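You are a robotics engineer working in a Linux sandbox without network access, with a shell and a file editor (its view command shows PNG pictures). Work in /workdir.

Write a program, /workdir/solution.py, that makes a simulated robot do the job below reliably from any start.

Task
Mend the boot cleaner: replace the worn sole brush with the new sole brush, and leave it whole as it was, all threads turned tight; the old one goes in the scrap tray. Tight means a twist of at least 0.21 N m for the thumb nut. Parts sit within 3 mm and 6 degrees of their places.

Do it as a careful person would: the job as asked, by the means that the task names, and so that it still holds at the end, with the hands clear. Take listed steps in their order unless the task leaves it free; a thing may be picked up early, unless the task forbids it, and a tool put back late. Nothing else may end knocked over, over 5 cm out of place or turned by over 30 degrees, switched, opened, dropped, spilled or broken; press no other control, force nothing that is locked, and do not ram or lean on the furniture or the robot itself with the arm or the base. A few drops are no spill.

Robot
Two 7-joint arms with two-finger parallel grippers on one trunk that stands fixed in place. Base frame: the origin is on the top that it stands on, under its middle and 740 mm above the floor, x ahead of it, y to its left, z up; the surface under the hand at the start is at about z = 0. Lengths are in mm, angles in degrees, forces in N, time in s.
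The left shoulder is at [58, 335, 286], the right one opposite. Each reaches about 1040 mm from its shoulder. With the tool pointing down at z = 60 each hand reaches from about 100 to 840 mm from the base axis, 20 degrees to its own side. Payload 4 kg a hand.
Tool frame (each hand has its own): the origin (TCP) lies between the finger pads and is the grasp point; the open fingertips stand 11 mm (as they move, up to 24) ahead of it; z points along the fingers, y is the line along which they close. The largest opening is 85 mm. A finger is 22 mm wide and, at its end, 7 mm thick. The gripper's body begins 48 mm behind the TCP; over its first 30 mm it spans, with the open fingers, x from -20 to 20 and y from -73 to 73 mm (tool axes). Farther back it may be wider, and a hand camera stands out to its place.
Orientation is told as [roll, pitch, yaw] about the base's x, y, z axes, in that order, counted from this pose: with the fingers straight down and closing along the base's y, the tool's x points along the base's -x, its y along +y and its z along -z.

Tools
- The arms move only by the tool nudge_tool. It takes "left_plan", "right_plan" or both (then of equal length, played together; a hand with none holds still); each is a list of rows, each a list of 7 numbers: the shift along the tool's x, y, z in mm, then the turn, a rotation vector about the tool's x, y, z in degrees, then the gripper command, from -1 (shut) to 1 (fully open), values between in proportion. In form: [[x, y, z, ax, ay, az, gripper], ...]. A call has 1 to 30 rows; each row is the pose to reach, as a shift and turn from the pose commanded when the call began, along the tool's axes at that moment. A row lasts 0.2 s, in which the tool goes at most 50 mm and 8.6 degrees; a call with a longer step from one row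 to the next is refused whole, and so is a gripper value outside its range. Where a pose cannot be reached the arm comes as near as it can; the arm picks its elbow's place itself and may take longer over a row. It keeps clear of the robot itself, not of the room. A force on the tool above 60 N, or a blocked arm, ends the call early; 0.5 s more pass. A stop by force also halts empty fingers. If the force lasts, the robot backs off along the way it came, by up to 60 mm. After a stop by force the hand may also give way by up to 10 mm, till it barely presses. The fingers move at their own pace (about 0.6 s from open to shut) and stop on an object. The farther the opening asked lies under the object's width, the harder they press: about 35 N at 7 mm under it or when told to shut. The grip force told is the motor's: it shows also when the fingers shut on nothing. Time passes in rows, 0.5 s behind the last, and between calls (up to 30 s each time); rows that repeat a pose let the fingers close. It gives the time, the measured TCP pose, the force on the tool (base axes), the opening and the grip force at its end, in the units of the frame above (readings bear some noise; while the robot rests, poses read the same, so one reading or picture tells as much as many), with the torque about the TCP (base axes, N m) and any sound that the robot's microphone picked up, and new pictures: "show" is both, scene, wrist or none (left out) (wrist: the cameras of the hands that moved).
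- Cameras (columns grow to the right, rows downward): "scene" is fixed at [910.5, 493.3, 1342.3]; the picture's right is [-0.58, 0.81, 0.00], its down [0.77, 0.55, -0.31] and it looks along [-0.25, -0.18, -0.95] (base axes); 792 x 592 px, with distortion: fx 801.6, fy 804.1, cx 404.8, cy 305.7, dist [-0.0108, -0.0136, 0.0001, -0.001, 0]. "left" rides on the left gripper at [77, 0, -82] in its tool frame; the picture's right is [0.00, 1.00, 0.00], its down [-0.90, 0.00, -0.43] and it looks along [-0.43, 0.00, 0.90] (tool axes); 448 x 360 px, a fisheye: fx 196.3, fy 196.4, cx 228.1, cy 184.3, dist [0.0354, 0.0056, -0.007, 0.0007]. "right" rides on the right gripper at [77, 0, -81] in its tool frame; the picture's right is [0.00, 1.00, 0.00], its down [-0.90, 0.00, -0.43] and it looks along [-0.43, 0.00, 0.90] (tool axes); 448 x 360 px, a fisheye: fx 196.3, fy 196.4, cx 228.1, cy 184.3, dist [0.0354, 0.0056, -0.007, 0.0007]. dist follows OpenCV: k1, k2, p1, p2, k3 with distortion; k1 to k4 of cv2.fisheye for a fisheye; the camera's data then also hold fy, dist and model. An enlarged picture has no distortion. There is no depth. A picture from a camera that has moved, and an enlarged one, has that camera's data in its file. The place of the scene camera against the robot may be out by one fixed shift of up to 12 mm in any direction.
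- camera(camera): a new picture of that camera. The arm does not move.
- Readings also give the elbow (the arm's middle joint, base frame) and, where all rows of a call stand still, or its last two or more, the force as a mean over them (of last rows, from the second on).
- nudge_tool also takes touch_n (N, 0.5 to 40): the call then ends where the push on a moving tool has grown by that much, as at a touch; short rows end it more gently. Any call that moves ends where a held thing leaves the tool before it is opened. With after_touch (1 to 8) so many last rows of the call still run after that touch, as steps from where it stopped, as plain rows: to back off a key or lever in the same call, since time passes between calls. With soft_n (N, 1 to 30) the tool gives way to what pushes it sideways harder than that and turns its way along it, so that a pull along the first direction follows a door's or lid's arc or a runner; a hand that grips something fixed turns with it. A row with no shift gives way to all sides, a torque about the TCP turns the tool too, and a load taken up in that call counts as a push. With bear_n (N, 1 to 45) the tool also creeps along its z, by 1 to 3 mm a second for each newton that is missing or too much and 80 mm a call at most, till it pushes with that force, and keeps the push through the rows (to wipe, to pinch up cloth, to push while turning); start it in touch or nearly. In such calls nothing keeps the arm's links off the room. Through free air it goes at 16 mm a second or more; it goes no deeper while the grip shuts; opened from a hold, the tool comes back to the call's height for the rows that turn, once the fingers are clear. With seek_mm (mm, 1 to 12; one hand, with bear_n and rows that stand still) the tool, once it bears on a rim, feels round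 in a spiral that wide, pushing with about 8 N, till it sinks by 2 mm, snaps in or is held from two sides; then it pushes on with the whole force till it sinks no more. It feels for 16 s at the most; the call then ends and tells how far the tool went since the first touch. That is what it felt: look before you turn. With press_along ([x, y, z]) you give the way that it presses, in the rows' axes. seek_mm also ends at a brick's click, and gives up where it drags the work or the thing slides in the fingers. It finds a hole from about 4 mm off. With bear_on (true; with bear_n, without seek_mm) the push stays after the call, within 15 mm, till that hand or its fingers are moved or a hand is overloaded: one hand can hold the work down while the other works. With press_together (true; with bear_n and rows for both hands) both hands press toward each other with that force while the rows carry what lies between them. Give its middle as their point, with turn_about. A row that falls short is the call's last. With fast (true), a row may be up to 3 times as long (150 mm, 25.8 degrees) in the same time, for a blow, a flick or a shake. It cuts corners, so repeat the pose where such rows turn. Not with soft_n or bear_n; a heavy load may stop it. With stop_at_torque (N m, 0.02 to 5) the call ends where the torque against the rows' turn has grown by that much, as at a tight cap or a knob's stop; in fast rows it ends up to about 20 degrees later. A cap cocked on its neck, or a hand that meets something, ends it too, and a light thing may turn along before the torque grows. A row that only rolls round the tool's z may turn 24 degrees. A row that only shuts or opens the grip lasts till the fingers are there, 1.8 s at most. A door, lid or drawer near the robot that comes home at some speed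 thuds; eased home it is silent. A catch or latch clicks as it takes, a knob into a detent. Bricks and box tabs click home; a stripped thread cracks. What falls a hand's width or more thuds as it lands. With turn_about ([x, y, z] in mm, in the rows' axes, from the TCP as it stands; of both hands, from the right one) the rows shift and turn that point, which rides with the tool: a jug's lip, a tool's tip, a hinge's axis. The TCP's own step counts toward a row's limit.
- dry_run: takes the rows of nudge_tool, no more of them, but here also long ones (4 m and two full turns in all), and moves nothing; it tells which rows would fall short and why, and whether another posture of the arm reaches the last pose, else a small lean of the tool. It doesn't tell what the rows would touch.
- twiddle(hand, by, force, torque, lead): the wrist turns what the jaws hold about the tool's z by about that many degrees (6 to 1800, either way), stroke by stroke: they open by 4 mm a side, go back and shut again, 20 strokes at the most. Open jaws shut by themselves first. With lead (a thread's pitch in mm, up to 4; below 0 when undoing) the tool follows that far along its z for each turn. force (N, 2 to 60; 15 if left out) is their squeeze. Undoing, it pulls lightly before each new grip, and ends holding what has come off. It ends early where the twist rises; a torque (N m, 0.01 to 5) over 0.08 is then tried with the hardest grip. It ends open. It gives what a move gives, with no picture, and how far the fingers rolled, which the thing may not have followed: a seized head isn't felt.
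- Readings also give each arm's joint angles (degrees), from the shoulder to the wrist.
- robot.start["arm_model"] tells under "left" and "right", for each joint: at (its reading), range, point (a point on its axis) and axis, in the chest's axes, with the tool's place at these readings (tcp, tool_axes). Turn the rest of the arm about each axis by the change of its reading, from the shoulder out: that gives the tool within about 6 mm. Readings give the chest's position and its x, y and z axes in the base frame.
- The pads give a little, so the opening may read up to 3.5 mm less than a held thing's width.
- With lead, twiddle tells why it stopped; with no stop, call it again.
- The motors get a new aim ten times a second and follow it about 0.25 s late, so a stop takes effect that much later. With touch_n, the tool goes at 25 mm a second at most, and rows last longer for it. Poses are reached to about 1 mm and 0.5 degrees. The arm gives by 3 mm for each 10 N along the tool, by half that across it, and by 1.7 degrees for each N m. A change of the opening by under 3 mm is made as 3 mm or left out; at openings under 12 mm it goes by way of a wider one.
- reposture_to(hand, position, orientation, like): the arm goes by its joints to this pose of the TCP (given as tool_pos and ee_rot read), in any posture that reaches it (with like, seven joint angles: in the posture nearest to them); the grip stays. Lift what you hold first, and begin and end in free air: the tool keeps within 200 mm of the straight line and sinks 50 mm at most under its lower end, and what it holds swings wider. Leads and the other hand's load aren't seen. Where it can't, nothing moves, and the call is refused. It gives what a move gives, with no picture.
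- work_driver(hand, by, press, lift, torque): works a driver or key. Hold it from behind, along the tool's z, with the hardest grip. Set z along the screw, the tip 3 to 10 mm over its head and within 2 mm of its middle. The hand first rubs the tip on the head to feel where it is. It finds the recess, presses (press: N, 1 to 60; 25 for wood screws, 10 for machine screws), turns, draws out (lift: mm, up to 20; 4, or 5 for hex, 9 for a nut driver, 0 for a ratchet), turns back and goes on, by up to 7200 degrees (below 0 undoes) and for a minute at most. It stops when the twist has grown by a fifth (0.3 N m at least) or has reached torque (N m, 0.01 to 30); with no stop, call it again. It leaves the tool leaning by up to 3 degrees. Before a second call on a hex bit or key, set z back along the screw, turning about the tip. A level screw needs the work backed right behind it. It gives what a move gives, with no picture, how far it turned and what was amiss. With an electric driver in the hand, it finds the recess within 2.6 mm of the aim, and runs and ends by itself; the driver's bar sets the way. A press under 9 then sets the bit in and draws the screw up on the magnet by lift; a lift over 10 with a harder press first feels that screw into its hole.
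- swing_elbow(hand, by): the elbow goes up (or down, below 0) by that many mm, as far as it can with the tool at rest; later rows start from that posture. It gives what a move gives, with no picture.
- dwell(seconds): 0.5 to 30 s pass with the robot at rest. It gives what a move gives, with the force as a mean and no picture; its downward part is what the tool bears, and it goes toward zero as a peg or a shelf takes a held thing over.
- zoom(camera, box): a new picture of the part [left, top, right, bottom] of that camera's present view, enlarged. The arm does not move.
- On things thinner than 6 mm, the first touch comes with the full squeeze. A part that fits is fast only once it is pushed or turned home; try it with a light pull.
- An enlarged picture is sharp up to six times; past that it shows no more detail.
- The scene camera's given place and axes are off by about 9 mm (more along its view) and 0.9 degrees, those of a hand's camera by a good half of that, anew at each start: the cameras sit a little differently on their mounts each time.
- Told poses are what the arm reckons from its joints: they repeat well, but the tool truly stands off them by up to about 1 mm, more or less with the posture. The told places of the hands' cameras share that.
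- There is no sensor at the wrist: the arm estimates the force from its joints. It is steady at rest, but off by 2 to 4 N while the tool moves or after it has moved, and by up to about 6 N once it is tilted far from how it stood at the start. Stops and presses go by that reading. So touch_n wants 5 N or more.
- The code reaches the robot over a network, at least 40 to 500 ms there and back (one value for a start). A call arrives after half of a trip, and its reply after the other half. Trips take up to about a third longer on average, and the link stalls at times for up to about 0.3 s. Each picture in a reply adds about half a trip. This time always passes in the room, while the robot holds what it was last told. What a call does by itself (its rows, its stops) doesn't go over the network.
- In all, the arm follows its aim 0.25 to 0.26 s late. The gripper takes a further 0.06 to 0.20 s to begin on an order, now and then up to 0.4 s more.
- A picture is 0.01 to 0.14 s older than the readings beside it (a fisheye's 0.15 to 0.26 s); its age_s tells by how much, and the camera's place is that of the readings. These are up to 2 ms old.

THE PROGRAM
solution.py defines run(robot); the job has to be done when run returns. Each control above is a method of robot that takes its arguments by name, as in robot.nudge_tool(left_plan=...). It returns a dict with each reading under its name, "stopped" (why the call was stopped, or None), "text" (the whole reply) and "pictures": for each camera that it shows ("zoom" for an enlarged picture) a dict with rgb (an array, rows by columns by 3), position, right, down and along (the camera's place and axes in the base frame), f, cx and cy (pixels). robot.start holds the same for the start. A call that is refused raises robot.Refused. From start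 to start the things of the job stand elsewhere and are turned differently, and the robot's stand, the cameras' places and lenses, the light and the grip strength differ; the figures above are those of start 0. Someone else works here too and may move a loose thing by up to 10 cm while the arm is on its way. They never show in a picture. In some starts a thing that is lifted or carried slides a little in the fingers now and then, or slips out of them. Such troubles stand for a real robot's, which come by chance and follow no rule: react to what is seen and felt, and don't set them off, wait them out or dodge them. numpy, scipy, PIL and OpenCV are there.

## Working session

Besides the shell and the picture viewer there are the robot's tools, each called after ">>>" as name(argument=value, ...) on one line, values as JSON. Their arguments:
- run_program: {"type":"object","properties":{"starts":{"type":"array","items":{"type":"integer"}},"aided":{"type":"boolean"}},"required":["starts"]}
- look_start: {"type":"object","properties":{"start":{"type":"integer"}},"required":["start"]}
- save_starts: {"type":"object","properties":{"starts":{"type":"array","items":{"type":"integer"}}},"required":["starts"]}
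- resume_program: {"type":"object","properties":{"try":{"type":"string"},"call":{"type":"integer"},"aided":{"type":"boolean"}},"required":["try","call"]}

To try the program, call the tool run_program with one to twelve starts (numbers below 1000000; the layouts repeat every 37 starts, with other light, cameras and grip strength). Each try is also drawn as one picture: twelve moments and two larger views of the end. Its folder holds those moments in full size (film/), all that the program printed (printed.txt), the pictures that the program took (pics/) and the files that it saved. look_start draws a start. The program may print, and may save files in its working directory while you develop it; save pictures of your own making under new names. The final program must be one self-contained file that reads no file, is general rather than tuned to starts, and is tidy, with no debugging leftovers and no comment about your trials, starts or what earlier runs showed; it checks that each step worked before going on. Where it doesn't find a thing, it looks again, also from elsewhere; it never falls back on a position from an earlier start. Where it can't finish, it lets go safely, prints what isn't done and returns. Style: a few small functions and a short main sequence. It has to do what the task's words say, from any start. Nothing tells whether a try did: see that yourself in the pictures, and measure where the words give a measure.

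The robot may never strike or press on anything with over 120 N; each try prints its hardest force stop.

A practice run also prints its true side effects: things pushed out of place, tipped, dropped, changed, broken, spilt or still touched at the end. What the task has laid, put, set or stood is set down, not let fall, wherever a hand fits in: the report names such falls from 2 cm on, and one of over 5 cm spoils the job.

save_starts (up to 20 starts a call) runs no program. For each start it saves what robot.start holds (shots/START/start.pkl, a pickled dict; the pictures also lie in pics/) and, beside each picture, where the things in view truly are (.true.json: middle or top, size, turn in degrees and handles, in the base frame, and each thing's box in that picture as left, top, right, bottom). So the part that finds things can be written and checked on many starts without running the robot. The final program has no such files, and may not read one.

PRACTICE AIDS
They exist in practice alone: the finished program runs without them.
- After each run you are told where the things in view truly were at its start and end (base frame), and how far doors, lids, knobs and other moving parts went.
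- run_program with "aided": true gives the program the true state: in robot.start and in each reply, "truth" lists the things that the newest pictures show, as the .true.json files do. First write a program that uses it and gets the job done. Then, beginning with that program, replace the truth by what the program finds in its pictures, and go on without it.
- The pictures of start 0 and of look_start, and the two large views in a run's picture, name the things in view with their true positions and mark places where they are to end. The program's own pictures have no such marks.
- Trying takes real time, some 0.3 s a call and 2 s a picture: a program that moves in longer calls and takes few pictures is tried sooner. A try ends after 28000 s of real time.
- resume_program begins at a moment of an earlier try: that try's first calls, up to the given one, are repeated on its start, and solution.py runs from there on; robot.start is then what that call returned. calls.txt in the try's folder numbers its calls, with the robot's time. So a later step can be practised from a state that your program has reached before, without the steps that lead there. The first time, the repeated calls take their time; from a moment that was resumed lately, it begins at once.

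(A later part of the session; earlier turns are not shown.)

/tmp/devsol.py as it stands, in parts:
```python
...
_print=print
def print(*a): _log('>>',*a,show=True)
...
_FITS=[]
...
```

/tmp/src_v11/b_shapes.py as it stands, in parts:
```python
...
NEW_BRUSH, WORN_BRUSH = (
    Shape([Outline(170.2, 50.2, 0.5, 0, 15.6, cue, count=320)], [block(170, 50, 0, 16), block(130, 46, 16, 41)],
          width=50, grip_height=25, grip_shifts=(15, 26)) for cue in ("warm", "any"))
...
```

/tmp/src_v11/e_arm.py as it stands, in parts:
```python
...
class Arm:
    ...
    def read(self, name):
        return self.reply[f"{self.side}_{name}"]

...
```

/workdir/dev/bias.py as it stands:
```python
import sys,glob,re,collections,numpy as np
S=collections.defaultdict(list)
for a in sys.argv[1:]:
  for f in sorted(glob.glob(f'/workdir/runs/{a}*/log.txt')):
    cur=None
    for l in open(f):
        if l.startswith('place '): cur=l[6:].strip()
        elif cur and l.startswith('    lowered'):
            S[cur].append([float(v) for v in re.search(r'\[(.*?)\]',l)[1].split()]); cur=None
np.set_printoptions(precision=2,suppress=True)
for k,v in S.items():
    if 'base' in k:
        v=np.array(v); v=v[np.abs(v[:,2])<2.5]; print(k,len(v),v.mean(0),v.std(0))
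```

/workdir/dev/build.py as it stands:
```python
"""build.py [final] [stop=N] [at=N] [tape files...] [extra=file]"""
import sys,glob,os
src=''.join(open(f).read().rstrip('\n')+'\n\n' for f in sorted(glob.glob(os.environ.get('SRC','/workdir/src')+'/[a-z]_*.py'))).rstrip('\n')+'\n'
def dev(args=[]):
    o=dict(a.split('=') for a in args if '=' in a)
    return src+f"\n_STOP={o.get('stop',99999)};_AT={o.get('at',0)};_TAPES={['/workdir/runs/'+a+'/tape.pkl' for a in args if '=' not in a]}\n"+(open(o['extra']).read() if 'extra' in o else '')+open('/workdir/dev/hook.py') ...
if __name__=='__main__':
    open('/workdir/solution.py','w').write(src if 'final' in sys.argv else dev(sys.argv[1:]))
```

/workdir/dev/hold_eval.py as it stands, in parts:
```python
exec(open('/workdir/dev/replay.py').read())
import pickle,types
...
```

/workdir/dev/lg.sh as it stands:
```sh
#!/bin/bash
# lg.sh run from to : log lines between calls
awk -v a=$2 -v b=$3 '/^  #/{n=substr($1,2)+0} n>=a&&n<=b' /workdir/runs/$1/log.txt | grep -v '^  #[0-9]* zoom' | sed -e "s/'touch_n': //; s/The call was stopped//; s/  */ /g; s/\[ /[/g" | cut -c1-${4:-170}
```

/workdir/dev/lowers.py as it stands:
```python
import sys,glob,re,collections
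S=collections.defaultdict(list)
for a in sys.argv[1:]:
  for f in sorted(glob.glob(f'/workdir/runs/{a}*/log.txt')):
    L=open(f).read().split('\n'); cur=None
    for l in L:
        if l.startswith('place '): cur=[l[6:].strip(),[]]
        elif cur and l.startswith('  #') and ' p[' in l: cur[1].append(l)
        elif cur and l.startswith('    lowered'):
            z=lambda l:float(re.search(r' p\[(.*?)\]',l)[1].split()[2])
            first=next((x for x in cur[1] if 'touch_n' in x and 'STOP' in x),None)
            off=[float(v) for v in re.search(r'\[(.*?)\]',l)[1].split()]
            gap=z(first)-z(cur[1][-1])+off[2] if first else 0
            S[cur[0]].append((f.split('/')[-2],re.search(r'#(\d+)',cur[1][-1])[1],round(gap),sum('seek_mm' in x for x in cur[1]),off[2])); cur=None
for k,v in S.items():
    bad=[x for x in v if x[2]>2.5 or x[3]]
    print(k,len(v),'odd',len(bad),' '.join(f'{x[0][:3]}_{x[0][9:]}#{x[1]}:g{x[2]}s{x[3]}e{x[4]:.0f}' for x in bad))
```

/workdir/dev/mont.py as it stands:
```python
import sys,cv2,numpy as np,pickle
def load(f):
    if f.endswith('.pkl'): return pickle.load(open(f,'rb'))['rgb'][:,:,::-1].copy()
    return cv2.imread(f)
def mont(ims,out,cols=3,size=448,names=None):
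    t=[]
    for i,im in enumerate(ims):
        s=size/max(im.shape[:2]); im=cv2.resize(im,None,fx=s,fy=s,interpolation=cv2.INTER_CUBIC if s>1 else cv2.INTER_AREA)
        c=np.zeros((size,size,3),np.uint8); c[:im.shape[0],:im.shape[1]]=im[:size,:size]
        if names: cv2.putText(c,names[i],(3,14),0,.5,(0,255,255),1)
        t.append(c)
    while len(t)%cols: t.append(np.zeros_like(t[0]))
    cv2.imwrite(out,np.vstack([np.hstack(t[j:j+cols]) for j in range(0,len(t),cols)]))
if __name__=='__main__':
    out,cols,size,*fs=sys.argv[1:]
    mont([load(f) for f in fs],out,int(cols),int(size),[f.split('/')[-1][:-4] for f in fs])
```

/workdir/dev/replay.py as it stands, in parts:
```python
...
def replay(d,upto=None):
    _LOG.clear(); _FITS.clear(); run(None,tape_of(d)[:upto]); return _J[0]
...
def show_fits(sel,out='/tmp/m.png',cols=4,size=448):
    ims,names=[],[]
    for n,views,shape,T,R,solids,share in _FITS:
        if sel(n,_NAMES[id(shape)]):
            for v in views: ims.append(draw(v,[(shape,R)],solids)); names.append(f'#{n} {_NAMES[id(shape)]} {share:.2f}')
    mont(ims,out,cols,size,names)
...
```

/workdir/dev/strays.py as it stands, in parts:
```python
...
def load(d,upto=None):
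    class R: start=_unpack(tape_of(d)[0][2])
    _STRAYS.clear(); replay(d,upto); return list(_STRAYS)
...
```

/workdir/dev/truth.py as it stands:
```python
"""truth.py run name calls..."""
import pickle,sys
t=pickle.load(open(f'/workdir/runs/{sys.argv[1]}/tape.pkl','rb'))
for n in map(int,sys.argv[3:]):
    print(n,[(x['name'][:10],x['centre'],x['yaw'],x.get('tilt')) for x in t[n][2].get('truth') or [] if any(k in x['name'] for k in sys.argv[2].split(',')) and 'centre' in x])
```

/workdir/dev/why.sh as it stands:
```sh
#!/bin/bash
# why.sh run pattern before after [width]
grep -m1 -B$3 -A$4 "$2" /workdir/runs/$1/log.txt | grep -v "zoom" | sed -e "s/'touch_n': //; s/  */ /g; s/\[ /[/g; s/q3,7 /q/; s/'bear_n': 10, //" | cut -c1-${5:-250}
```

>>> run_program(starts=[40,42,47,48,51,52,53,56,57,63,64,65], aided=true)

```text
start 40: the program ran to its end; ended at 1216 s after 407 calls; force stops 0; side effects: none; picture: runs/040_start40/film.png
truly, at the start (base frame, mm): boot cleaner base middle [481.0, 172.0, 62.0], turned -135.0 degrees; keeper frame middle [481.0, 172.0, 42.0], turned -135.0 degrees; new sole brush middle [235.0, 179.0, 20.0], turned 113.0 degrees; side brush middle [543.0, 234.0, 71.0], turned -135.0 degrees; side brush middle [419.0, 109.0, 71.0], turned 45.0 degrees; thumb nut middle [551.0, 243.0, 117.0], turned -135.0 degrees; thumb nut middle [411.0, 100.0, 117.0], turned -135.0 degrees; worn sole brush middle [481.0, 172.0, 34.0], turned -135.0 degrees; scrap top [780.0, 275.0, 4.0], turned 180.0 degrees; leaflet middle [413.0, -180.0, 133.0], turned 163.0 degrees
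truly, at the end (base frame, mm): boot cleaner base middle [481.0, 172.0, 62.0], turned -135.0 degrees; keeper frame middle [481.0, 172.0, 42.0], turned -134.0 degrees; new sole brush middle [481.0, 172.0, 34.0], turned 45.0 degrees; side brush middle [543.0, 234.0, 71.0], turned -134.0 degrees; side brush middle [419.0, 108.0, 71.0], turned 45.0 degrees; thumb nut middle [551.0, 243.0, 117.0], turned -158.0 degrees; thumb nut middle [411.0, 100.0, 117.0], turned -156.0 degrees; worn sole brush middle [780.0, 275.0, 24.0], turned 180.0 degrees; scrap top [780.0, 275.0, 4.0], turned 180.0 degrees; scrap tray middle [780.0, 275.0, 15.0], turned 180.0 degrees
>> The boot cleaner is mended.
calls 407 time 1215.8 cpu 60

start 42: the simulator could not run this start; take another

start 47: the program ran to its end; ended at 1337 s after 499 calls; force stops 0; side effects: none; picture: runs/040_start47/film.png
truly, at the start (base frame, mm): boot cleaner base middle [248.0, 6.0, 62.0], turned 28.0 degrees; keeper frame middle [248.0, 6.0, 42.0], turned 28.0 degrees; new sole brush middle [295.0, 396.0, 20.0], turned 84.0 degrees; side brush middle [170.0, -36.0, 71.0], turned 28.0 degrees; side brush middle [325.0, 47.0, 71.0], turned -152.0 degrees; thumb nut middle [159.0, -41.0, 117.0], turned 28.0 degrees; thumb nut middle [336.0, 53.0, 117.0], turned 28.0 degrees; worn sole brush middle [248.0, 6.0, 34.0], turned 28.0 degrees; scrap top [375.0, -380.0, 4.0], turned 90.0 degrees; scrap tray middle [375.0, -380.0, 15.0], turned 90.0 degrees
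truly, at the end (base frame, mm): boot cleaner base middle [247.0, 6.0, 62.0], turned 28.0 degrees; keeper frame middle [248.0, 7.0, 42.0], turned 28.0 degrees; new sole brush middle [248.0, 6.0, 34.0], turned 28.0 degrees; side brush middle [169.0, -36.0, 71.0], turned 29.0 degrees; side brush middle [325.0, 48.0, 71.0], turned -152.0 degrees; thumb nut middle [159.0, -41.0, 117.0], turned -97.0 degrees; thumb nut middle [336.0, 53.0, 117.0], turned 12.0 degrees; worn sole brush middle [374.0, -379.0, 24.0], turned -90.0 degrees; scrap top [375.0, -380.0, 4.0], turned 90.0 degrees
>> the thumb nut does not come free; trying again
>> the thumb nut does not come free; trying again
>> the fingers met something on their way to the new sole brush; trying again
>> the new sole brush has moved out of the left hand's reach; trying again
>> the new sole brush is not held as planned; trying again
>> the new sole brush is not held as planned; trying again
>> the new sole brush is not held as planned; trying again
>> The boot cleaner is mended.
calls 499 time 1337.4 cpu 69

start 48: the simulator could not run this start; take another

start 51: the program ran to its end; ended at 1214 s after 430 calls; force stops 0; side effects: none; picture: runs/040_start51/film.png
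truly, at the start (base frame, mm): boot cleaner base middle [542.0, -106.0, 62.0], turned -19.0 degrees; keeper frame middle [542.0, -106.0, 42.0], turned -19.0 degrees; new sole brush middle [913.0, -217.0, 20.0], turned 88.0 degrees; side brush middle [459.0, -78.0, 71.0], turned -19.0 degrees; side brush middle [626.0, -135.0, 71.0], turned 161.0 degrees; thumb nut middle [448.0, -74.0, 117.0], turned -19.0 degrees; thumb nut middle [637.0, -138.0, 117.0], turned -19.0 degrees; worn sole brush middle [542.0, -106.0, 34.0], turned -19.0 degrees; scrap top [399.0, -296.0, 4.0], turned -1.0 degrees; leaflet middle [429.0, 191.0, 133.0], turned -7.0 degrees; scrap tray middle [399.0, -296.0, 15.0], turned -1.0 degrees
truly, at the end (base frame, mm): boot cleaner base middle [543.0, -106.0, 62.0], turned -19.0 degrees; keeper frame middle [543.0, -106.0, 42.0], turned -18.0 degrees; new sole brush middle [543.0, -106.0, 34.0], turned 161.0 degrees; side brush middle [458.0, -79.0, 71.0], turned -19.0 degrees; side brush middle [627.0, -134.0, 71.0], turned 162.0 degrees; thumb nut middle [448.0, -74.0, 117.0], turned -116.0 degrees; thumb nut middle [637.0, -138.0, 117.0], turned -42.0 degrees; worn sole brush middle [400.0, -296.0, 24.0], turned -1.0 degrees; scrap top [399.0, -296.0, 4.0], turned -1.0 degrees; scrap tray middle [399.0, -296.0, 15.0], turned -1.0 degrees; leaflet middle [429.0, 191.0, 133.0], turned -7.0 degrees
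>> the right arm did not get where it was sent; trying again
>> the new sole brush has moved out of the right hand's reach; trying again
>> the new sole brush had to be brought to a handier place; trying again
>> The boot cleaner is mended.
calls 430 time 1213.5 cpu 69

start 52: the program ran to its end; ended at 1107 s after 424 calls; force stops 0; side effects: none; picture: runs/040_start52/film.png
truly, at the start (base frame, mm): boot cleaner base middle [462.0, 97.0, 62.0], turned 156.0 degrees; keeper frame middle [462.0, 97.0, 42.0], turned 156.0 degrees; new sole brush middle [265.0, 297.0, 20.0], turned -157.0 degrees; side brush middle [542.0, 61.0, 71.0], turned 156.0 degrees; side brush middle [382.0, 134.0, 71.0], turned -24.0 degrees; thumb nut middle [553.0, 56.0, 117.0], turned 156.0 degrees; thumb nut middle [371.0, 139.0, 117.0], turned 156.0 degrees; worn sole brush middle [462.0, 97.0, 34.0], turned 156.0 degrees; scrap top [780.0, 275.0, 4.0], turned 180.0 degrees; leaflet middle [513.0, -203.0, 133.0], turned -168.0 degrees
truly, at the end (base frame, mm): boot cleaner base middle [462.0, 98.0, 62.0], turned 156.0 degrees; keeper frame middle [463.0, 98.0, 42.0], turned 156.0 degrees; new sole brush middle [462.0, 98.0, 34.0], turned -24.0 degrees; side brush middle [544.0, 61.0, 71.0], turned 155.0 degrees; side brush middle [382.0, 135.0, 71.0], turned -25.0 degrees; thumb nut middle [553.0, 56.0, 117.0], turned 136.0 degrees; thumb nut middle [371.0, 139.0, 117.0], turned 135.0 degrees; worn sole brush middle [780.0, 274.0, 24.0], turned 180.0 degrees; scrap top [780.0, 275.0, 4.0], turned 180.0 degrees; leaflet middle [513.0, -203.0, 133.0], turned -168.0 degrees; scrap tray middle [780.0, 275.0, 15.0], turned 180.0 degrees
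>> the new sole brush is not held as planned; trying again
>> the new sole brush has moved out of the right hand's reach; trying again
>> The boot cleaner is mended.
calls 424 time 1106.8 cpu 60

start 53: the program ran to its end; ended at 1442 s after 533 calls; force stops 0; side effects: none; picture: runs/040_start53/film.png
truly, at the start (base frame, mm): boot cleaner base middle [546.0, 73.0, 62.0], turned -163.0 degrees; keeper frame middle [546.0, 73.0, 42.0], turned -163.0 degrees; new sole brush middle [279.0, 309.0, 20.0], turned 131.0 degrees; side brush middle [630.0, 99.0, 71.0], turned -163.0 degrees; side brush middle [461.0, 48.0, 71.0], turned 17.0 degrees; thumb nut middle [641.0, 102.0, 117.0], turned -163.0 degrees; thumb nut middle [450.0, 44.0, 117.0], turned -163.0 degrees; worn sole brush middle [546.0, 73.0, 34.0], turned -163.0 degrees; scrap top [600.0, 283.0, 4.0], turned -3.0 degrees; leaflet middle [581.0, -262.0, 133.0], turned 179.0 degrees; scrap tray middle [600.0, 283.0, 15.0], turned -3.0 degrees
truly, at the end (base frame, mm): boot cleaner base middle [546.0, 74.0, 62.0], turned -163.0 degrees; keeper frame middle [546.0, 74.0, 42.0], turned -163.0 degrees; new sole brush middle [546.0, 74.0, 34.0], turned 17.0 degrees; side brush middle [630.0, 100.0, 71.0], turned -163.0 degrees; side brush middle [461.0, 48.0, 71.0], turned 17.0 degrees; thumb nut middle [641.0, 103.0, 117.0], turned 179.0 degrees; thumb nut middle [450.0, 45.0, 117.0], turned 136.0 degrees; worn sole brush middle [600.0, 283.0, 24.0], turned 177.0 degrees; scrap top [600.0, 283.0, 4.0], turned -3.0 degrees; scrap tray middle [600.0, 283.0, 15.0], turned -3.0 degrees; leaflet middle [581.0, -262.0, 133.0], turned 179.0 degrees
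>> the fingers met something on their way to the new sole brush; trying again
>> the side brush slipped from the fingers; trying again
>> the thumb nut slipped from the fingers; trying again
>> The boot cleaner is mended.
calls 533 time 1442.3 cpu 79

start 56: the program ran to its end; ended at 1251 s after 456 calls; force stops 0; side effects: none; picture: runs/040_start56/film.png
truly, at the start (base frame, mm): boot cleaner base middle [246.0, 10.0, 62.0], turned 27.0 degrees; keeper frame middle [246.0, 10.0, 42.0], turned 27.0 degrees; new sole brush middle [259.0, 220.0, 20.0], turned 147.0 degrees; side brush middle [168.0, -31.0, 71.0], turned 27.0 degrees; side brush middle [324.0, 50.0, 71.0], turned -153.0 degrees; thumb nut middle [157.0, -36.0, 117.0], turned 27.0 degrees; thumb nut middle [335.0, 55.0, 117.0], turned 27.0 degrees; worn sole brush middle [246.0, 10.0, 34.0], turned 27.0 degrees; scrap top [325.0, -330.0, 4.0], turned 90.0 degrees; scrap tray middle [325.0, -330.0, 15.0], turned 90.0 degrees
truly, at the end (base frame, mm): boot cleaner base middle [246.0, 10.0, 62.0], turned 27.0 degrees; keeper frame middle [246.0, 9.0, 42.0], turned 27.0 degrees; new sole brush middle [246.0, 10.0, 34.0], turned 27.0 degrees; side brush middle [167.0, -31.0, 71.0], turned 27.0 degrees; side brush middle [325.0, 50.0, 71.0], turned -153.0 degrees; thumb nut middle [157.0, -36.0, 117.0], turned 34.0 degrees; thumb nut middle [335.0, 55.0, 117.0], turned 5.0 degrees; worn sole brush middle [325.0, -329.0, 24.0], turned -90.0 degrees; scrap top [325.0, -330.0, 4.0], turned 90.0 degrees
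>> the new sole brush slipped from the fingers; trying again
>> the side brush is not where it was; trying again
>> The boot cleaner is mended.
calls 456 time 1251.3 cpu 63

start 57: the program ran to its end; ended at 1144 s after 384 calls; force stops 0; side effects: none; picture: runs/040_start57/film.png
truly, at the start (base frame, mm): boot cleaner base middle [501.0, 224.0, 62.0], turned -133.0 degrees; keeper frame middle [501.0, 224.0, 42.0], turned -133.0 degrees; new sole brush middle [238.0, 126.0, 20.0], turned -109.0 degrees; side brush middle [561.0, 289.0, 71.0], turned -133.0 degrees; side brush middle [441.0, 159.0, 71.0], turned 47.0 degrees; thumb nut middle [569.0, 297.0, 117.0], turned -133.0 degrees; thumb nut middle [433.0, 151.0, 117.0], turned -133.0 degrees; worn sole brush middle [501.0, 224.0, 34.0], turned -133.0 degrees; scrap top [780.0, 275.0, 4.0], turned 180.0 degrees; leaflet middle [361.0, -233.0, 133.0], turned -160.0 degrees
truly, at the end (base frame, mm): boot cleaner base middle [501.0, 224.0, 62.0], turned -133.0 degrees; keeper frame middle [502.0, 224.0, 42.0], turned -133.0 degrees; new sole brush middle [500.0, 224.0, 34.0], turned -133.0 degrees; side brush middle [561.0, 289.0, 71.0], turned -131.0 degrees; side brush middle [441.0, 160.0, 71.0], turned 49.0 degrees; thumb nut middle [569.0, 298.0, 117.0], turned -153.0 degrees; thumb nut middle [433.0, 151.0, 117.0], turned -152.0 degrees; worn sole brush middle [779.0, 275.0, 24.0], turned -180.0 degrees; scrap top [780.0, 275.0, 4.0], turned 180.0 degrees; scrap tray middle [780.0, 275.0, 15.0], turned 180.0 degrees
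>> The boot cleaner is mended.
calls 384 time 1144.3 cpu 54

start 63: the program ran to its end; ended at 1109 s after 402 calls; force stops 0; side effects: none; picture: runs/040_start63/film.png
truly, at the start (base frame, mm): boot cleaner base middle [450.0, 193.0, 62.0], turned -133.0 degrees; keeper frame middle [450.0, 193.0, 42.0], turned -133.0 degrees; new sole brush middle [188.0, 165.0, 20.0], turned 122.0 degrees; side brush middle [510.0, 257.0, 71.0], turned -133.0 degrees; side brush middle [389.0, 129.0, 71.0], turned 47.0 degrees; thumb nut middle [518.0, 266.0, 117.0], turned -133.0 degrees; thumb nut middle [381.0, 120.0, 117.0], turned -133.0 degrees; worn sole brush middle [450.0, 193.0, 34.0], turned -133.0 degrees; scrap top [780.0, 275.0, 4.0], turned 180.0 degrees; leaflet middle [503.0, -250.0, 133.0], turned -165.0 degrees
truly, at the end (base frame, mm): boot cleaner base middle [450.0, 193.0, 62.0], turned -133.0 degrees; keeper frame middle [450.0, 193.0, 42.0], turned -133.0 degrees; new sole brush middle [450.0, 194.0, 34.0], turned 47.0 degrees; side brush middle [511.0, 257.0, 71.0], turned -133.0 degrees; side brush middle [390.0, 129.0, 71.0], turned 46.0 degrees; thumb nut middle [518.0, 266.0, 117.0], turned -150.0 degrees; thumb nut middle [381.0, 120.0, 117.0], turned -156.0 degrees; worn sole brush middle [780.0, 274.0, 24.0], turned 180.0 degrees; scrap top [780.0, 275.0, 4.0], turned 180.0 degrees; scrap tray middle [780.0, 275.0, 15.0], turned 180.0 degrees
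>> The boot cleaner is mended.
calls 402 time 1108.6 cpu 55

start 64: the simulator could not run this start; take another

start 65: the program ran to its end; ended at 1083 s after 399 calls; force stops 0; side effects: none; picture: runs/040_start65/film.png
truly, at the start (base frame, mm): boot cleaner base middle [389.0, 208.0, 62.0], turned 121.0 degrees; keeper frame middle [389.0, 208.0, 42.0], turned 121.0 degrees; new sole brush middle [85.0, 158.0, 20.0], turned -136.0 degrees; side brush middle [434.0, 132.0, 71.0], turned 121.0 degrees; side brush middle [343.0, 284.0, 71.0], turned -59.0 degrees; thumb nut middle [441.0, 122.0, 117.0], turned 121.0 degrees; thumb nut middle [337.0, 294.0, 117.0], turned 121.0 degrees; worn sole brush middle [389.0, 208.0, 34.0], turned 121.0 degrees; scrap top [780.0, 275.0, 4.0], turned 180.0 degrees; leaflet middle [452.0, -182.0, 133.0], turned -160.0 degrees
truly, at the end (base frame, mm): boot cleaner base middle [389.0, 208.0, 62.0], turned 121.0 degrees; keeper frame middle [389.0, 208.0, 42.0], turned 121.0 degrees; new sole brush middle [389.0, 209.0, 34.0], turned -59.0 degrees; side brush middle [434.0, 131.0, 71.0], turned 121.0 degrees; side brush middle [343.0, 284.0, 71.0], turned -59.0 degrees; thumb nut middle [440.0, 122.0, 117.0], turned 103.0 degrees; thumb nut middle [338.0, 294.0, 117.0], turned 104.0 degrees; worn sole brush middle [780.0, 273.0, 24.0], turned 180.0 degrees; scrap top [780.0, 275.0, 4.0], turned 180.0 degrees; leaflet middle [452.0, -182.0, 133.0], turned -160.0 degrees; scrap tray middle [780.0, 275.0, 15.0], turned 180.0 degrees
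>> The boot cleaner is mended.
calls 399 time 1083.1 cpu 59
```

```bash
cd /workdir; grep -h twiddle runs/040_start56/log.txt runs/040_start47/log.txt | cut -c1-420 | sed 's/  */ /g'; bash dev/why.sh 040_start47 "does not come free" 14 16 170
```

```text
 #402 r twiddle {'by': 540, 'torque': 0.4, 'lead': 1.25} t1051.7 p[157.7 -36.3 136.2] r[ 0.2 0.2 -158.1] F[-2.6 -2.1 0.9] Tz-0.04 o44.0/0.1 q3,7 -14,-57 ['fingers rolled: 400.0', 'strokes: 4', 'stopped: the twist at the wrist rose to the torque asked for']
 #403 r twiddle {'by': 540, 'torque': 0.4, 'lead': 1.25} t1063.4 p[157.7 -36.4 136. ] r[ 0.1 0.2 -162.5] F[-1.5 0.2 0.9] Tz-0.02 o44.0/0.0 q3,7 -13,-60 ['fingers rolled: 1.0', 'strokes: 2', 'stopped: the twist at the wrist rose to the torque asked for']
 #452 l twiddle {'by': 540, 'torque': 0.4, 'lead': 1.25} t1231.8 p[335.1 55.7 136. ] r[ 0. 0. 76.6] F[-0.5 0.4 1.2] Tz-0.13 o44.4/0.0 q3,7 -18,48 ['fingers rolled: 406.0', 'strokes: 4', 'stopped: the twist at the wrist rose to the torque asked for']
 #453 l twiddle {'by': 540, 'torque': 0.4, 'lead': 1.25} t1243.8 p[335.1 55.4 135.9] r[ 0.1 0. 76. ] F[-0.6 0.2 -0.4] Tz-0.12 o44.4/0.0 q3,7 -18,48 ['fingers rolled: 0.0', 'strokes: 2', 'stopped: the twist at the wrist rose to the torque asked for']
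 #449 l twiddle {'by': 540, 'torque': 0.4, 'lead': 1.25} t1100.8 p[158.6 -40.9 136.8] r[-0.1 -0.3 37. ] F[ 1.1 -2. -1.1] Tz0.04 o45.2/0.0 q3,7 -23,54 ['fingers rolled: 426.0', 'strokes: 4', 'stopped: the twist at the wrist rose to the torque asked for']
 #450 l twiddle {'by': 540, 'torque': 0.4, 'lead': 1.25} t1112.4 p[158.8 -40.8 136.7] r[ 0.1 -0.3 34.4] F[ 0. -0.4 0.4] Tz0.13 o44.5/0.0 q3,7 -24,56 ['fingers rolled: 1.0', 'strokes: 2', 'stopped: the twist at the wrist rose to the torque asked for']
 #495 l twiddle {'by': 540, 'torque': 0.4, 'lead': 1.25} t1274.3 p[335.3 53. 137.2] r[ 0.1 0.2 88.9] F[ 0.5 -0.8 -0.3] Tz0.04 o44.5/0.0 q3,7 -14,38 ['fingers rolled: 400.0', 'strokes: 4', 'stopped: the twist at the wrist rose to the torque asked for']
 #496 l twiddle {'by': 540, 'torque': 0.4, 'lead': 1.25} t1329.6 p[335.8 53.1 138.8] r[ 0.1 0.4 23.8] F[-0.7 -0.4 0.6] Tz0.0 o44.5/0.1 q3,7 -45,84 ['fingers rolled: 416.0', 'strokes: 7', 'stopped: the twist at the wrist rose to the torque asked for']
 #103 l 1 {15} t344.9 p[159.5 -40.5 175.3] r[0. 0. -21.1] F[-0.5 -2.1 -1.5] Tz0.04 o47.6/0.0 q-54,98 
move thumb nut
pick thumb nut
locate base
 #104 l 21 t350.2 p[159.3 -41.1 214.8] r[0. -0.1 117.9] F[-0.6 -1.1 -0.6] Tz-0.04 o53.7/0.1 q-22,-21 
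 #105 l 4 t351.6 p[159.2 -41.2 214.7] r[0. -0.1 118. ] F[-0.5 -1.2 -0.7] Tz-0.05 o53.7/0.0 q-22,-21 
 fit#106 BASE [248.4 6.1 0. 28.1 0. 0. ] share 1.00
 #107 l 8 t354.1 p[158.9 -40.5 168.6] r[0. -0.1 118. ] F[0. -0.5 -0.5] Tz0.06 o53.7/0.1 q-21,-23 
 #108 l 1 {6.0} t355.7 p[158.7 -40. 144.3] r[0. -0.2 118. ] F[-0.4 -0.8 -0.1] Tz0.03 o53.7/0.1 q-20,-24 
 #109 l 1 t356.9 p[158.7 -40. 144.4] r[-0.1 -0.2 118. ] F[-0.4 -1.1 -0.1] Tz0.03 o29.9/37.0 q-20,-24 
 #110 l 5 {7} t358.6 p[158.7 -40.4 152.4] r[-0.1 -0.2 118. ] F[0.2 0.7 1. ] Tz0.07 o29.9/25.0 q-20,-24 
 #111 l 1 {12} t359.8 p[158.5 -40.1 152.5] r[0. -0.2 118. ] F[-0.9 1. -1.7] Tz0.15 o29.9/38.1 q-20,-24 ['STOP1 touch']
 #112 l 1 {12} t360.9 p[158.5 -40.1 152.5] r[0. -0.2 118. ] F[-0.5 0.7 -1.2] Tz0.15 o29.9/37.5 q-20,-24 ['STOP1 touch']
>> the thumb nut does not come free; trying again
 #113 l 1 t362.0 p[158.5 -40.1 152.4] r[0. -0.2 118. ] F[-0.2 0.2 -1.5] Tz0.15 o47.9/0.0 q-20,-24 
 #114 l 1 {15} t363.8 p[158.5 -40.4 182.8] r[0. -0.1 118. ] F[0.6 0. -0.9] Tz0.13 o47.9/0.0 q-21,-22 
take_off thumb nut
locate base
 #115 l 8 t366.1 p[159.5 -40.3 217.2] r[0. -0.1 105.1] F[0.6 -0.6 0.1] Tz0.05 o43.9/0.0 q-25,-9 
 fit#116 BASE [248.2 6.3 0. 28. 0. 0. ] share 0.99
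 #117 l 21 t371.2 p[158.2 -41. 170.4] r[-0.1 -0.1 -21. ] F[-0.2 -0.2 -1.6] Tz0.22 o43.9/0.0 q-55,96 
 #118 l 2 t372.3 p[158.2 -40.9 170.6] r[-0.1 -0.1 -21. ] F[-0.4 -0.2 -1.7] Tz0.22 o43.9/0.2 q-55,96 
 #119 l swing_elbow {'by': 200} t374.2 p[158. -40. 170.3] r[0.1 0. -20.9] F[0.5 -1.3 -0.6] Tz0.16 o43.9/0.0 q-24,114 ['left hand out of reach, approached as far as the ar
 #120 l 1 {6.0} t375.9 p[158. -40.3 144.7] r[0.1 0. -21. ] F[-1.3 -0.5 0.6] Tz0.13 o43.9/0.0 q-24,113 
 #121 l 19 t380.9 p[158.5 -41.1 145.6] r[-0.1 -0.1 -130. ] F[1.4 -3.2 0.2] Tz-0.38 o29.6/37.5 q56,-92 
 #122 l 19 t385.8 p[158.8 -40.6 145.5] r[-0.1 -0.1 -21.5] F[0.3 -0.4 -1.1] Tz0.06 o44.5/0.2 q-52,95 
 #123 l 1 t386.7 p[158.8 -40.6 145.3] r[0. -0.1 -21.4] F[0.3 -0.4 -1. ] Tz0.06 o48.3/0.1 q-51,95 
 #124 l 1 {15} t388.5 p[158.5 -39.9 175.7] r[-0.1 -0.2 -21.3] F[-0.8 -0.8 -0.8] Tz0.02 o48.3/0.0 q-54,98 
move thumb nut
```

```bash
cd /workdir; grep -n "" runs/040_start47/log.txt | grep -B9 "not held as" | grep -v zoom | sed -e "s/'touch_n': //; s/  */ /g" | cut -c1-150; bash dev/why.sh 040_start52 "not held as" 9 12 150; python3 dev/lowers.py 040 | cut -c1-600; python3 dev/bias.py 040
```

```text
402:locate new sole brush
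403: #278 r 15 t718.7 p[242.1 336.1 155.3] r[ 0.2 0.2 -98.2] F[ 0.8 -0.6 0.2] Tz-0.1 o74.5/0.0 q3,7 -18,2 
405: fit#279 NEW_BRUSH [246.6 361.4 0. 81.7 0. 0. ] share 1.00
406: #280 r 9 t721.8 p[242.1 336.2 73.2] r[ 0.2 0.2 -98.2] F[ 1.3 -0.2 1.1] Tz0.02 o64.3/0.1 q3,7 -18,1 
407: #281 r 2 {6.0} t724.4 p[241.9 336.2 24.1] r[ 0.2 0.1 -98.2] F[ 0.8 -0.6 2.5] Tz0.03 o63.9/0.1 q3,7 -17,1 
408: #282 r 1 t725.7 p[241.9 336.2 24.6] r[ 0.2 0.2 -98.2] F[ 0.4 -0.2 2.5] Tz0.07 o50.0/37.8 q3,7 -17,1 
410: fit#283 NEW_BRUSH [248.6 358.3 0. 83.5 0. 0. ] share 0.00
411:>> the new sole brush is not held as planned; trying again
--
420:locate new sole brush
421: #288 r 15 t737.2 p[241.5 336. 154.9] r[ 0. -0.1 -98.1] F[ 1.6 -2. 1.2] Tz0.0 o74.5/0.1 q3,7 -17,3 
423: fit#289 NEW_BRUSH [246.7 361.4 0. 81.7 0. 0. ] share 1.00
424: #290 r 9 t739.9 p[242.5 336.2 70.8] r[ 0. 0. -98.1] F[ 0.8 -0.8 1.6] Tz-0.06 o74.1/0.1 q3,7 -17,2 
425: #291 r 2 {6.0} t742.3 p[242.2 336.1 24.3] r[ 0.1 -0.1 -98.1] F[ 0.4 -1.3 1.8] Tz0.14 o74.1/0.1 q3,7 -16,1 
426: #292 r 1 t743.6 p[242.3 336.1 24.6] r[ 0. -0.1 -98.1] F[ 0.9 -1.1 1.9] Tz0.07 o50.0/38.0 q3,7 -16,1 
428: fit#293 NEW_BRUSH [248.8 359.3 0. 83.6 0. 0. ] share 0.00
429:>> the new sole brush is not held as planned; trying again
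--
438:locate new sole brush
439: #298 r 15 t755.4 p[241.7 336.4 155.2] r[ 0. -0.2 -98.2] F[ 1. -2.4 0.8] Tz-0.07 o74.5/0.1 q3,7 -18,3 
441: fit#299 NEW_BRUSH [246.8 361.4 0. 81.9 0. 0. ] share 0.94
442: #300 r 9 t758.1 p[242.9 336.4 70.7] r[ 0. 0. -98.1] F[-0.1 0. 1. ] Tz0.06 o74.1/0.1 q3,7 -17,1 
443: #301 r 2 {6.0} t760.5 p[242.7 336. 24. ] r[ 0. 0. -98.1] F[ 0.6 -0.1 2.4] Tz0.16 o74.1/0.1 q3,7 -17,1 
444: #302 r 1 t761.6 p[242.7 336.1 24.3] r[ 0.1 0. -98.1] F[ 0.8 -0.4 2.7] Tz0.18 o50.0/38.2 q3,7 -17,1 
446: fit#303 NEW_BRUSH [248.8 359.5 0. 83.7 0. 0. ] share 0.00
447:>> the new sole brush is not held as planned; trying again
locate new sole brush
 #197 r 13 t521.1 p[249.8 292.7 155.1] r[-0.3 0. -158.5] F[0.7 0.4 0.3] Tz-0.04 o74.2/0.0 q-5,-53 
 fit#198 NEW_BRUSH [264.8 296.6 0. 22.9 0. 0. ] share 0.50
 #199 r 9 t523.7 p[250.8 291.5 70.9] r[-0.1 -0.2 -157.2] F[0. -1.1 0.1] Tz-0.1 o74.2/0.1 q-5,-52 
 #200 r 2 {6.0} t526.1 p[251.3 290.7 23.4] r[0. -0.2 -157.3] F[-0.1 -0.1 0.6] Tz-0.11 o74.2/0.0 q-5,-52 
 #201 r 1 t527.3 p[251.2 290.8 25. ] r[0. -0.2 -157.3] F[0.5 0.4 -0.1] Tz-0.12 o49.9/43.7 q-5,-52 
 fit#202 NEW_BRUSH [260.3 293.6 0. 22.9 0. 0. ] share 0.00
>> the new sole brush is not held as planned; trying again
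 #203 r 1 t528.7 p[251.1 290.8 24.9] r[0. -0.2 -157.2] F[0. 0.3 -0.5] Tz-0.11 o67.8/0.1 q-5,-52 
 #204 r 1 {15} t530.5 p[251.5 291.3 55. ] r[0. -0.1 -157.2] F[0.7 -0.5 -0.3] Tz-0.12 o67.8/0.0 q-5,-52 
move new sole brush base
locate base
 #205 r 16 t534.3 p[448. 104.1 177.8] r[0. -0.2 155.6] F[0. 0.2 0.3] Tz-0.1 o67.8/0.0 q5,-70 
 fit#206 BASE [462. 97. 0. -24.3 0. 0. ] share 1.00
pick new sole brush
locate new sole brush
 #207 r 13 t537.9 p[251. 291.5 155.7] r[0. -0.3 -157.1] F[0.3 0.5 0.1] Tz-0.09 o73.9/0.1 q-5,-52 
 fit#208 NEW_BRUSH [257.7 288.8 0. 19.5 0. 0. ] share 0.15
thumb nut 20 odd 0 
side brush 20 odd 0 
keeper frame 10 odd 0 
worn sole brush scrap tray 10 odd 0 
new sole brush base 10 odd 2 040_40#218:g4s1e-0 040_57#196:g3s1e1
keeper frame base 10 odd 5 040_51#252:g80s2e-0 040_52#263:g77s1e-1 040_53#266:g75s1e-1 040_56#260:g80s1e-0 040_57#223:g79s2e-0
side brush base 20 odd 17 040_40#278:g74s1e-1 040_40#305:g74s1e-1 040_47#379:g75s1e-1 040_51#281:g5s0e-0 040_52#298:g89s2e-1 040_52#326:g4s0e-1 040_53#321:g5s0e0 040_53#355:g5s0e-0 040_56#291:g76s1e1 040_56#352:g74s1e-1 040_57#284:g75s1e-1 040_63#273:g74s1e-1 040_63#306:g74s1e-1 040_64#273:g74s1e-1 040_64#304:g75s1e-1 040_65#270:g74s1e-1 040_65#296:g74s1e-2
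thumb nut base 20 odd 6 040_51#348:g5s1e-1 040_52#349:g3s1e-3 040_57#307:g5s1e-1 040_64#330:g5s1e-1 040_64#375:g4s1e-2 040_65#323:g5s1e-2
new sole brush base 10 [ 0.02  0.36  0.11 -0.    0.21 -0.15] [0.5  0.52 0.9  0.21 0.43 0.36]
keeper frame base 10 [-0.19  0.22 -0.41 -0.04 -0.24 -0.19] [0.74 0.66 0.51 0.17 1.54 0.25]
side brush base 20 [ 0.02  0.56 -0.75  0.01  0.07 -0.04] [0.6  0.76 0.6  0.23 0.24 0.19]
thumb nut base 19 [ 0.26  0.39 -1.11  0.03  0.11 -0.12] [0.65 0.48 0.46 0.18 0.33 0.19]
```

```bash
cd /workdir; python3 - <<'E'
import pickle,glob,re
for f in sorted(glob.glob('runs/040*/tape.pkl')+glob.glob('runs/039*/tape.pkl')):
    t=pickle.load(open(f,'rb'))
    b=[x for x in t[0][2]['truth'] if 'base' in x['name']][0]['yaw']
    out=[]
    for n,(name,kw,r) in enumerate(t):
        if name=='twiddle':
            p=r[kw['hand']+'_tool_pos']
            nut=[x for x in r.get('truth') or [] if x['name']=='thumb nut' and abs(x['centre'][0]-p[0])<9 and abs(x['centre'][1]-p[1])<9]
            out.append(f"#{n} roll{r.get('fingers rolled')} s{r.get('strokes')} z{p[2]} "+(f"yaw{(nut[0]['yaw']-b+180)%360-180:.0f}" if nut else ''))
    print(f[5:16],' | '.join(out))
print(t[-5][2].keys())
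E
```

```text
039_start38 #378 roll400.0 s4 z136.3 yaw-23 | #379 roll1.0 s2 z136.1 yaw-24 | #429 roll400.0 s4 z136.2 yaw-24 | #430 roll540.0 s5 z137.4 yaw-27 | #431 roll1.0 s2 z137.3 yaw-27 | #432 roll208.0 s4 z137.9 yaw-29
039_start39 #384 roll406.0 s5 z136.8 yaw-14 | #385 roll21.0 s2 z136.5 yaw-15 | #427 roll400.0 s4 z136.1 yaw-20 | #428 roll1.0 s2 z136.0 yaw-20
039_start41 #364 roll400.0 s4 z137.7 yaw-12 | #365 roll170.0 s4 z138.4 yaw-13 | #412 roll397.0 s4 z135.8 yaw-11 | #413 roll1.0 s2 z135.4 yaw-16
039_start43 #343 roll400.0 s4 z136.8 yaw-13 | #344 roll1.0 s2 z136.5 yaw-14 | #463 roll400.0 s4 z136.5 yaw38 | #464 roll1.0 s2 z136.3 yaw37
039_start44 #357 roll400.0 s4 z137.0 yaw-23 | #358 roll1.0 s2 z136.9 yaw-25 | #401 roll400.0 s4 z136.4 yaw-16 | #402 roll1.0 s2 z136.4 yaw-18
039_start45 #403 roll396.0 s4 z135.4 yaw-20 | #404 roll204.0 s8 z132.6 yaw-22 | #452 roll406.0 s4 z136.5 yaw-26 | #453 roll1.0 s2 z136.4 yaw-27
039_start46 #358 roll400.0 s4 z135.8 yaw-16 | #359 roll1.0 s2 z135.7 yaw-16 | #401 roll400.0 s4 z136.5 yaw-49 | #402 roll1.0 s2 z136.4 yaw-51
039_start49 #350 roll514.0 s7 z137.6 yaw-25 | #351 roll1.0 s2 z137.5 yaw-26 | #394 roll420.0 s4 z136.0 yaw-18 | #395 roll1.0 s2 z135.7 yaw-19
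039_start50 #412 roll407.0 s4 z135.6 yaw-8 | #413 roll2.0 s2 z135.4 yaw-14 | #459 roll400.0 s4 z136.7 yaw-57 | #460 roll1.0 s2 z136.6 yaw-58
039_start54 #366 roll400.0 s4 z136.0 yaw-20 | #367 roll200.0 s4 z136.7 yaw-22 | #415 roll396.0 s4 z135.3 yaw-6 | #416 roll1.0 s2 z135.1 yaw-6
039_start87 
039_start88 
040_start40 #355 roll400.0 s4 z137.1 yaw-20 | #356 roll57.0 s4 z136.9 yaw-21 | #402 roll540.0 s5 z137.3 yaw-22 | #403 roll57.0 s4 z137.2 yaw-22 | #404 roll57.0 s4 z136.5 yaw-23
040_start47 #449 roll426.0 s4 z136.8 yaw-125 | #450 roll1.0 s2 z136.7 yaw-125 | #495 roll400.0 s4 z137.2 yaw-13 | #496 roll416.0 s7 z138.8 yaw-16
040_start51 #374 roll400.0 s4 z135.7 yaw-97 | #375 roll35.0 s2 z133.9 yaw-98 | #425 roll540.0 s5 z135.2 yaw-22 | #426 roll56.0 s4 z135.0 yaw-23 | #427 roll1.0 s2 z134.9 yaw-23
040_start52 #374 roll400.0 s4 z135.8 yaw-17 | #375 roll1.0 s2 z135.7 yaw-21 | #420 roll406.0 s4 z136.7 yaw-20 | #421 roll1.0 s2 z136.5 yaw-20
040_start53 #483 roll400.0 s4 z136.0 yaw-60 | #484 roll162.0 s4 z136.8 yaw-61 | #529 roll415.0 s4 z137.9 yaw-18 | #530 roll1.0 s2 z137.7 yaw-18
040_start56 #402 roll400.0 s4 z136.2 yaw10 | #403 roll1.0 s2 z136.0 yaw7 | #452 roll406.0 s4 z136.0 yaw-22 | #453 roll0.0 s2 z135.9 yaw-22
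040_start57 #332 roll400.0 s4 z136.0 yaw-19 | #333 roll1.0 s2 z135.8 yaw-19 | #379 roll540.0 s8 z135.4 yaw-20 | #380 roll1.0 s2 z135.3 yaw-20 | #381 roll29.0 s2 z135.0 yaw-20
040_start63 #352 roll400.0 s4 z136.3 yaw-23 | #353 roll1.0 s2 z136.1 yaw-23 | #398 roll421.0 s4 z136.3 yaw-16 | #399 roll2.0 s2 z136.1 yaw-17
040_start64 #355 roll400.0 s4 z135.1 yaw-18 | #356 roll1.0 s2 z133.9 yaw-20 | #400 roll415.0 s4 z136.2 yaw-17 | #401 roll1.0 s2 z135.8 yaw-18
040_start65 #348 roll400.0 s4 z136.2 yaw-16 | #349 roll57.0 s4 z135.9 yaw-17 | #395 roll400.0 s4 z135.4 yaw-16 | #396 roll150.0 s4 z136.2 yaw-18
dict_keys(['stopped', 'text', 'time', 'left_tool_pos', 'left_ee_rot', 'left_ft_force', 'left_mean force', 'left_torque', 'left_opening', 'left_grip_force', 'left_joint angles', 'left_elbow', 'right_tool_pos', 'right_ee_rot', 'right_ft_force', 'right_mean force', 'right_torque', 'right_opening', 'right_grip_force', 'right_joint angles', 'right_elbow', 'chest position', 'chest axes', 'fingers rolled', 'strokes', 'truth', 'pictures'])
```

```bash
cd /workdir; cat > /tmp/q.py <<'E'
exec(open('/workdir/dev/replay.py').read())
F=[]
for d,n,sel in (('040_start47',330,(279,283,293,303,313)),('040_start52',215,(198,202,208))):
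    try: replay(d,n)
    except BaseException as e: _print(e)
    F+=[f for f in _FITS if f[0] in sel or f[0]>305 and f[2] is NEW_BRUSH][:6]
_FITS[:]=F
show_fits(lambda n,s:True,cols=5,size=380)
E
python3 /tmp/q.py; python3 dev/truth.py 040_start52 new 198 202 208;  python3 dev/truth.py 040_start47 new 279 283; bash dev/lg.sh 040_start47 305 322 120
```

```text
198 [('new sole b', [265.0, 297.0, 20.0], -157.0, 0)]
202 [('new sole b', [215.0, 276.0, 20.0], -157.0, 0)]
208 [('new sole b', [215.0, 276.0, 20.0], -157.0, 0)]
279 [('new sole b', [246.0, 362.0, 20.0], 82.0, 0)]
283 [('new sole b', [245.0, 362.0, 20.0], 82.0, 0)]
 #305 r 1 {15} t764.9 p[242.7 336.1 54.6] r[0.1 0. -98.1] F[0. -0.8 -0.8] Tz-0.21 o68.0/0.1 q3,7 -17,1 
move new sole brush base
locate base
 #306 r 16 t768.9 p[225.9 -5.8 179. ] r[0. -0.2 -151.9] F[0.3 1.1 0.4] Tz0.02 o68.0/0.1 q3,7 -9,-38 
 fit#307 BASE [248.9 6.1 0. 27.9 0. 0. ] share 1.00
pick new sole brush
locate new sole brush
 #308 r 15 t773.1 p[241.5 335.2 155.7] r[-0.1 0. -98. ] F[0.5 -0.9 -0.3] Tz-0.07 o74.1/0.0 q3,7 -14,4 
 fit#309 NEW_BRUSH [247. 361.2 0. 82. 0. 0. ] share 1.00
 #310 r 9 t775.8 p[242.4 336.4 70.6] r[-0.1 0. -98. ] F[0.4 0.2 1.1] Tz0.04 o74.5/0.1 q3,7 -14,3 
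 #311 r 2 {6.0} t778.3 p[242.3 336.4 23.8] r[-0.1 0. -98. ] F[1.8 0.8 2.3] Tz0.02 o74.1/0.0 q3,7 -13,2 
 #312 r 1 t779.5 p[242.4 336.4 24.8] r[0. 0. -98.] F[1.6 -0.5 2.2] Tz-0.06 o50.0/38.1 q3,7 -13,2 
 fit#313 NEW_BRUSH [246.3 361.5 0. 82. 0. 0. ] share 1.00
 #314 r 4 {12} t781.2 p[242.6 336.1 31.8] r[-0.1 -0.1 -98. ] F[1. -0.6 -2.2] Tz-0.19 o50.0/37.9 q3,7 -14,2 
 #315 r 1 {12} t782.1 p[242.6 336.1 39.5] r[-0.1 0. -98. ] F[2.6 -1.4 -1.9] Tz-0.12 o50.0/37.6 q3,7 -14,2 
place new sole brush base
 #316 r 21 t787.1 p[238.2 48.9 162.1] r[0. -0.2 -142.9] F[1.7 0. -0.1] Tz-0.08 o50.0/37.8 q3,7 -7,-31 
 #317 r 7 t789.1 p[226.8 -5.7 161.4] r[0.1 -0.1 -151.9] F[0.7 1.6 -0.7] Tz-0.12 o50.0/38.1 q3,7 -5,-37 
 fit#318 NEW_BRUSH [249.7 6.1 136.8 27.9 0. 0. ] share 1.00
 fit#318 NEW_BRUSH [249.4 5.7 138. 27.9 0. 0. ] share 0.85
 fit#318 NEW_BRUSH [249.7 6.1 136.8 27.9 0. 0. ] share 1.00
 fit#318 NEW_BRUSH [249.8 6.1 136.5 27.9 -0.2 -0. ] share 1.00
 hold change [0.3 -0.1 0.4 -0. 0. -0. ] now [-25.4 -0.2 -24.9 180. 0. 0. ]
 #319 r 3 t791.0 p[225.5 -5.8 153.8] r[0.2 -0.1 -151.9] F[0.7 0. -0.6] Tz0.17 o50.0/37.9 q3,7 -5,-37 
 #320 r 4 t792.4 p[226.6 -6.2 153.8] r[0.2 -0.1 -151.9] F[0.8 -0.3 0.7] Tz0.1 o50.0/37.7 q3,7 -5,-37 
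 #321 r 4 t793.9 p[225.4 -5.2 154.4] r[0.2 -0.1 -151.9] F[1.8 -0.8 0.3] Tz0.14 o50.0/37.4 q3,7 -5,-37 
 #322 r 4 t795.3 p[226.1 -5.9 154.2] r[0.2 -0.1 -151.9] F[0.3 0.9 1.3] Tz0.07 o50.0/38.0 q3,7 -5,-37 
```

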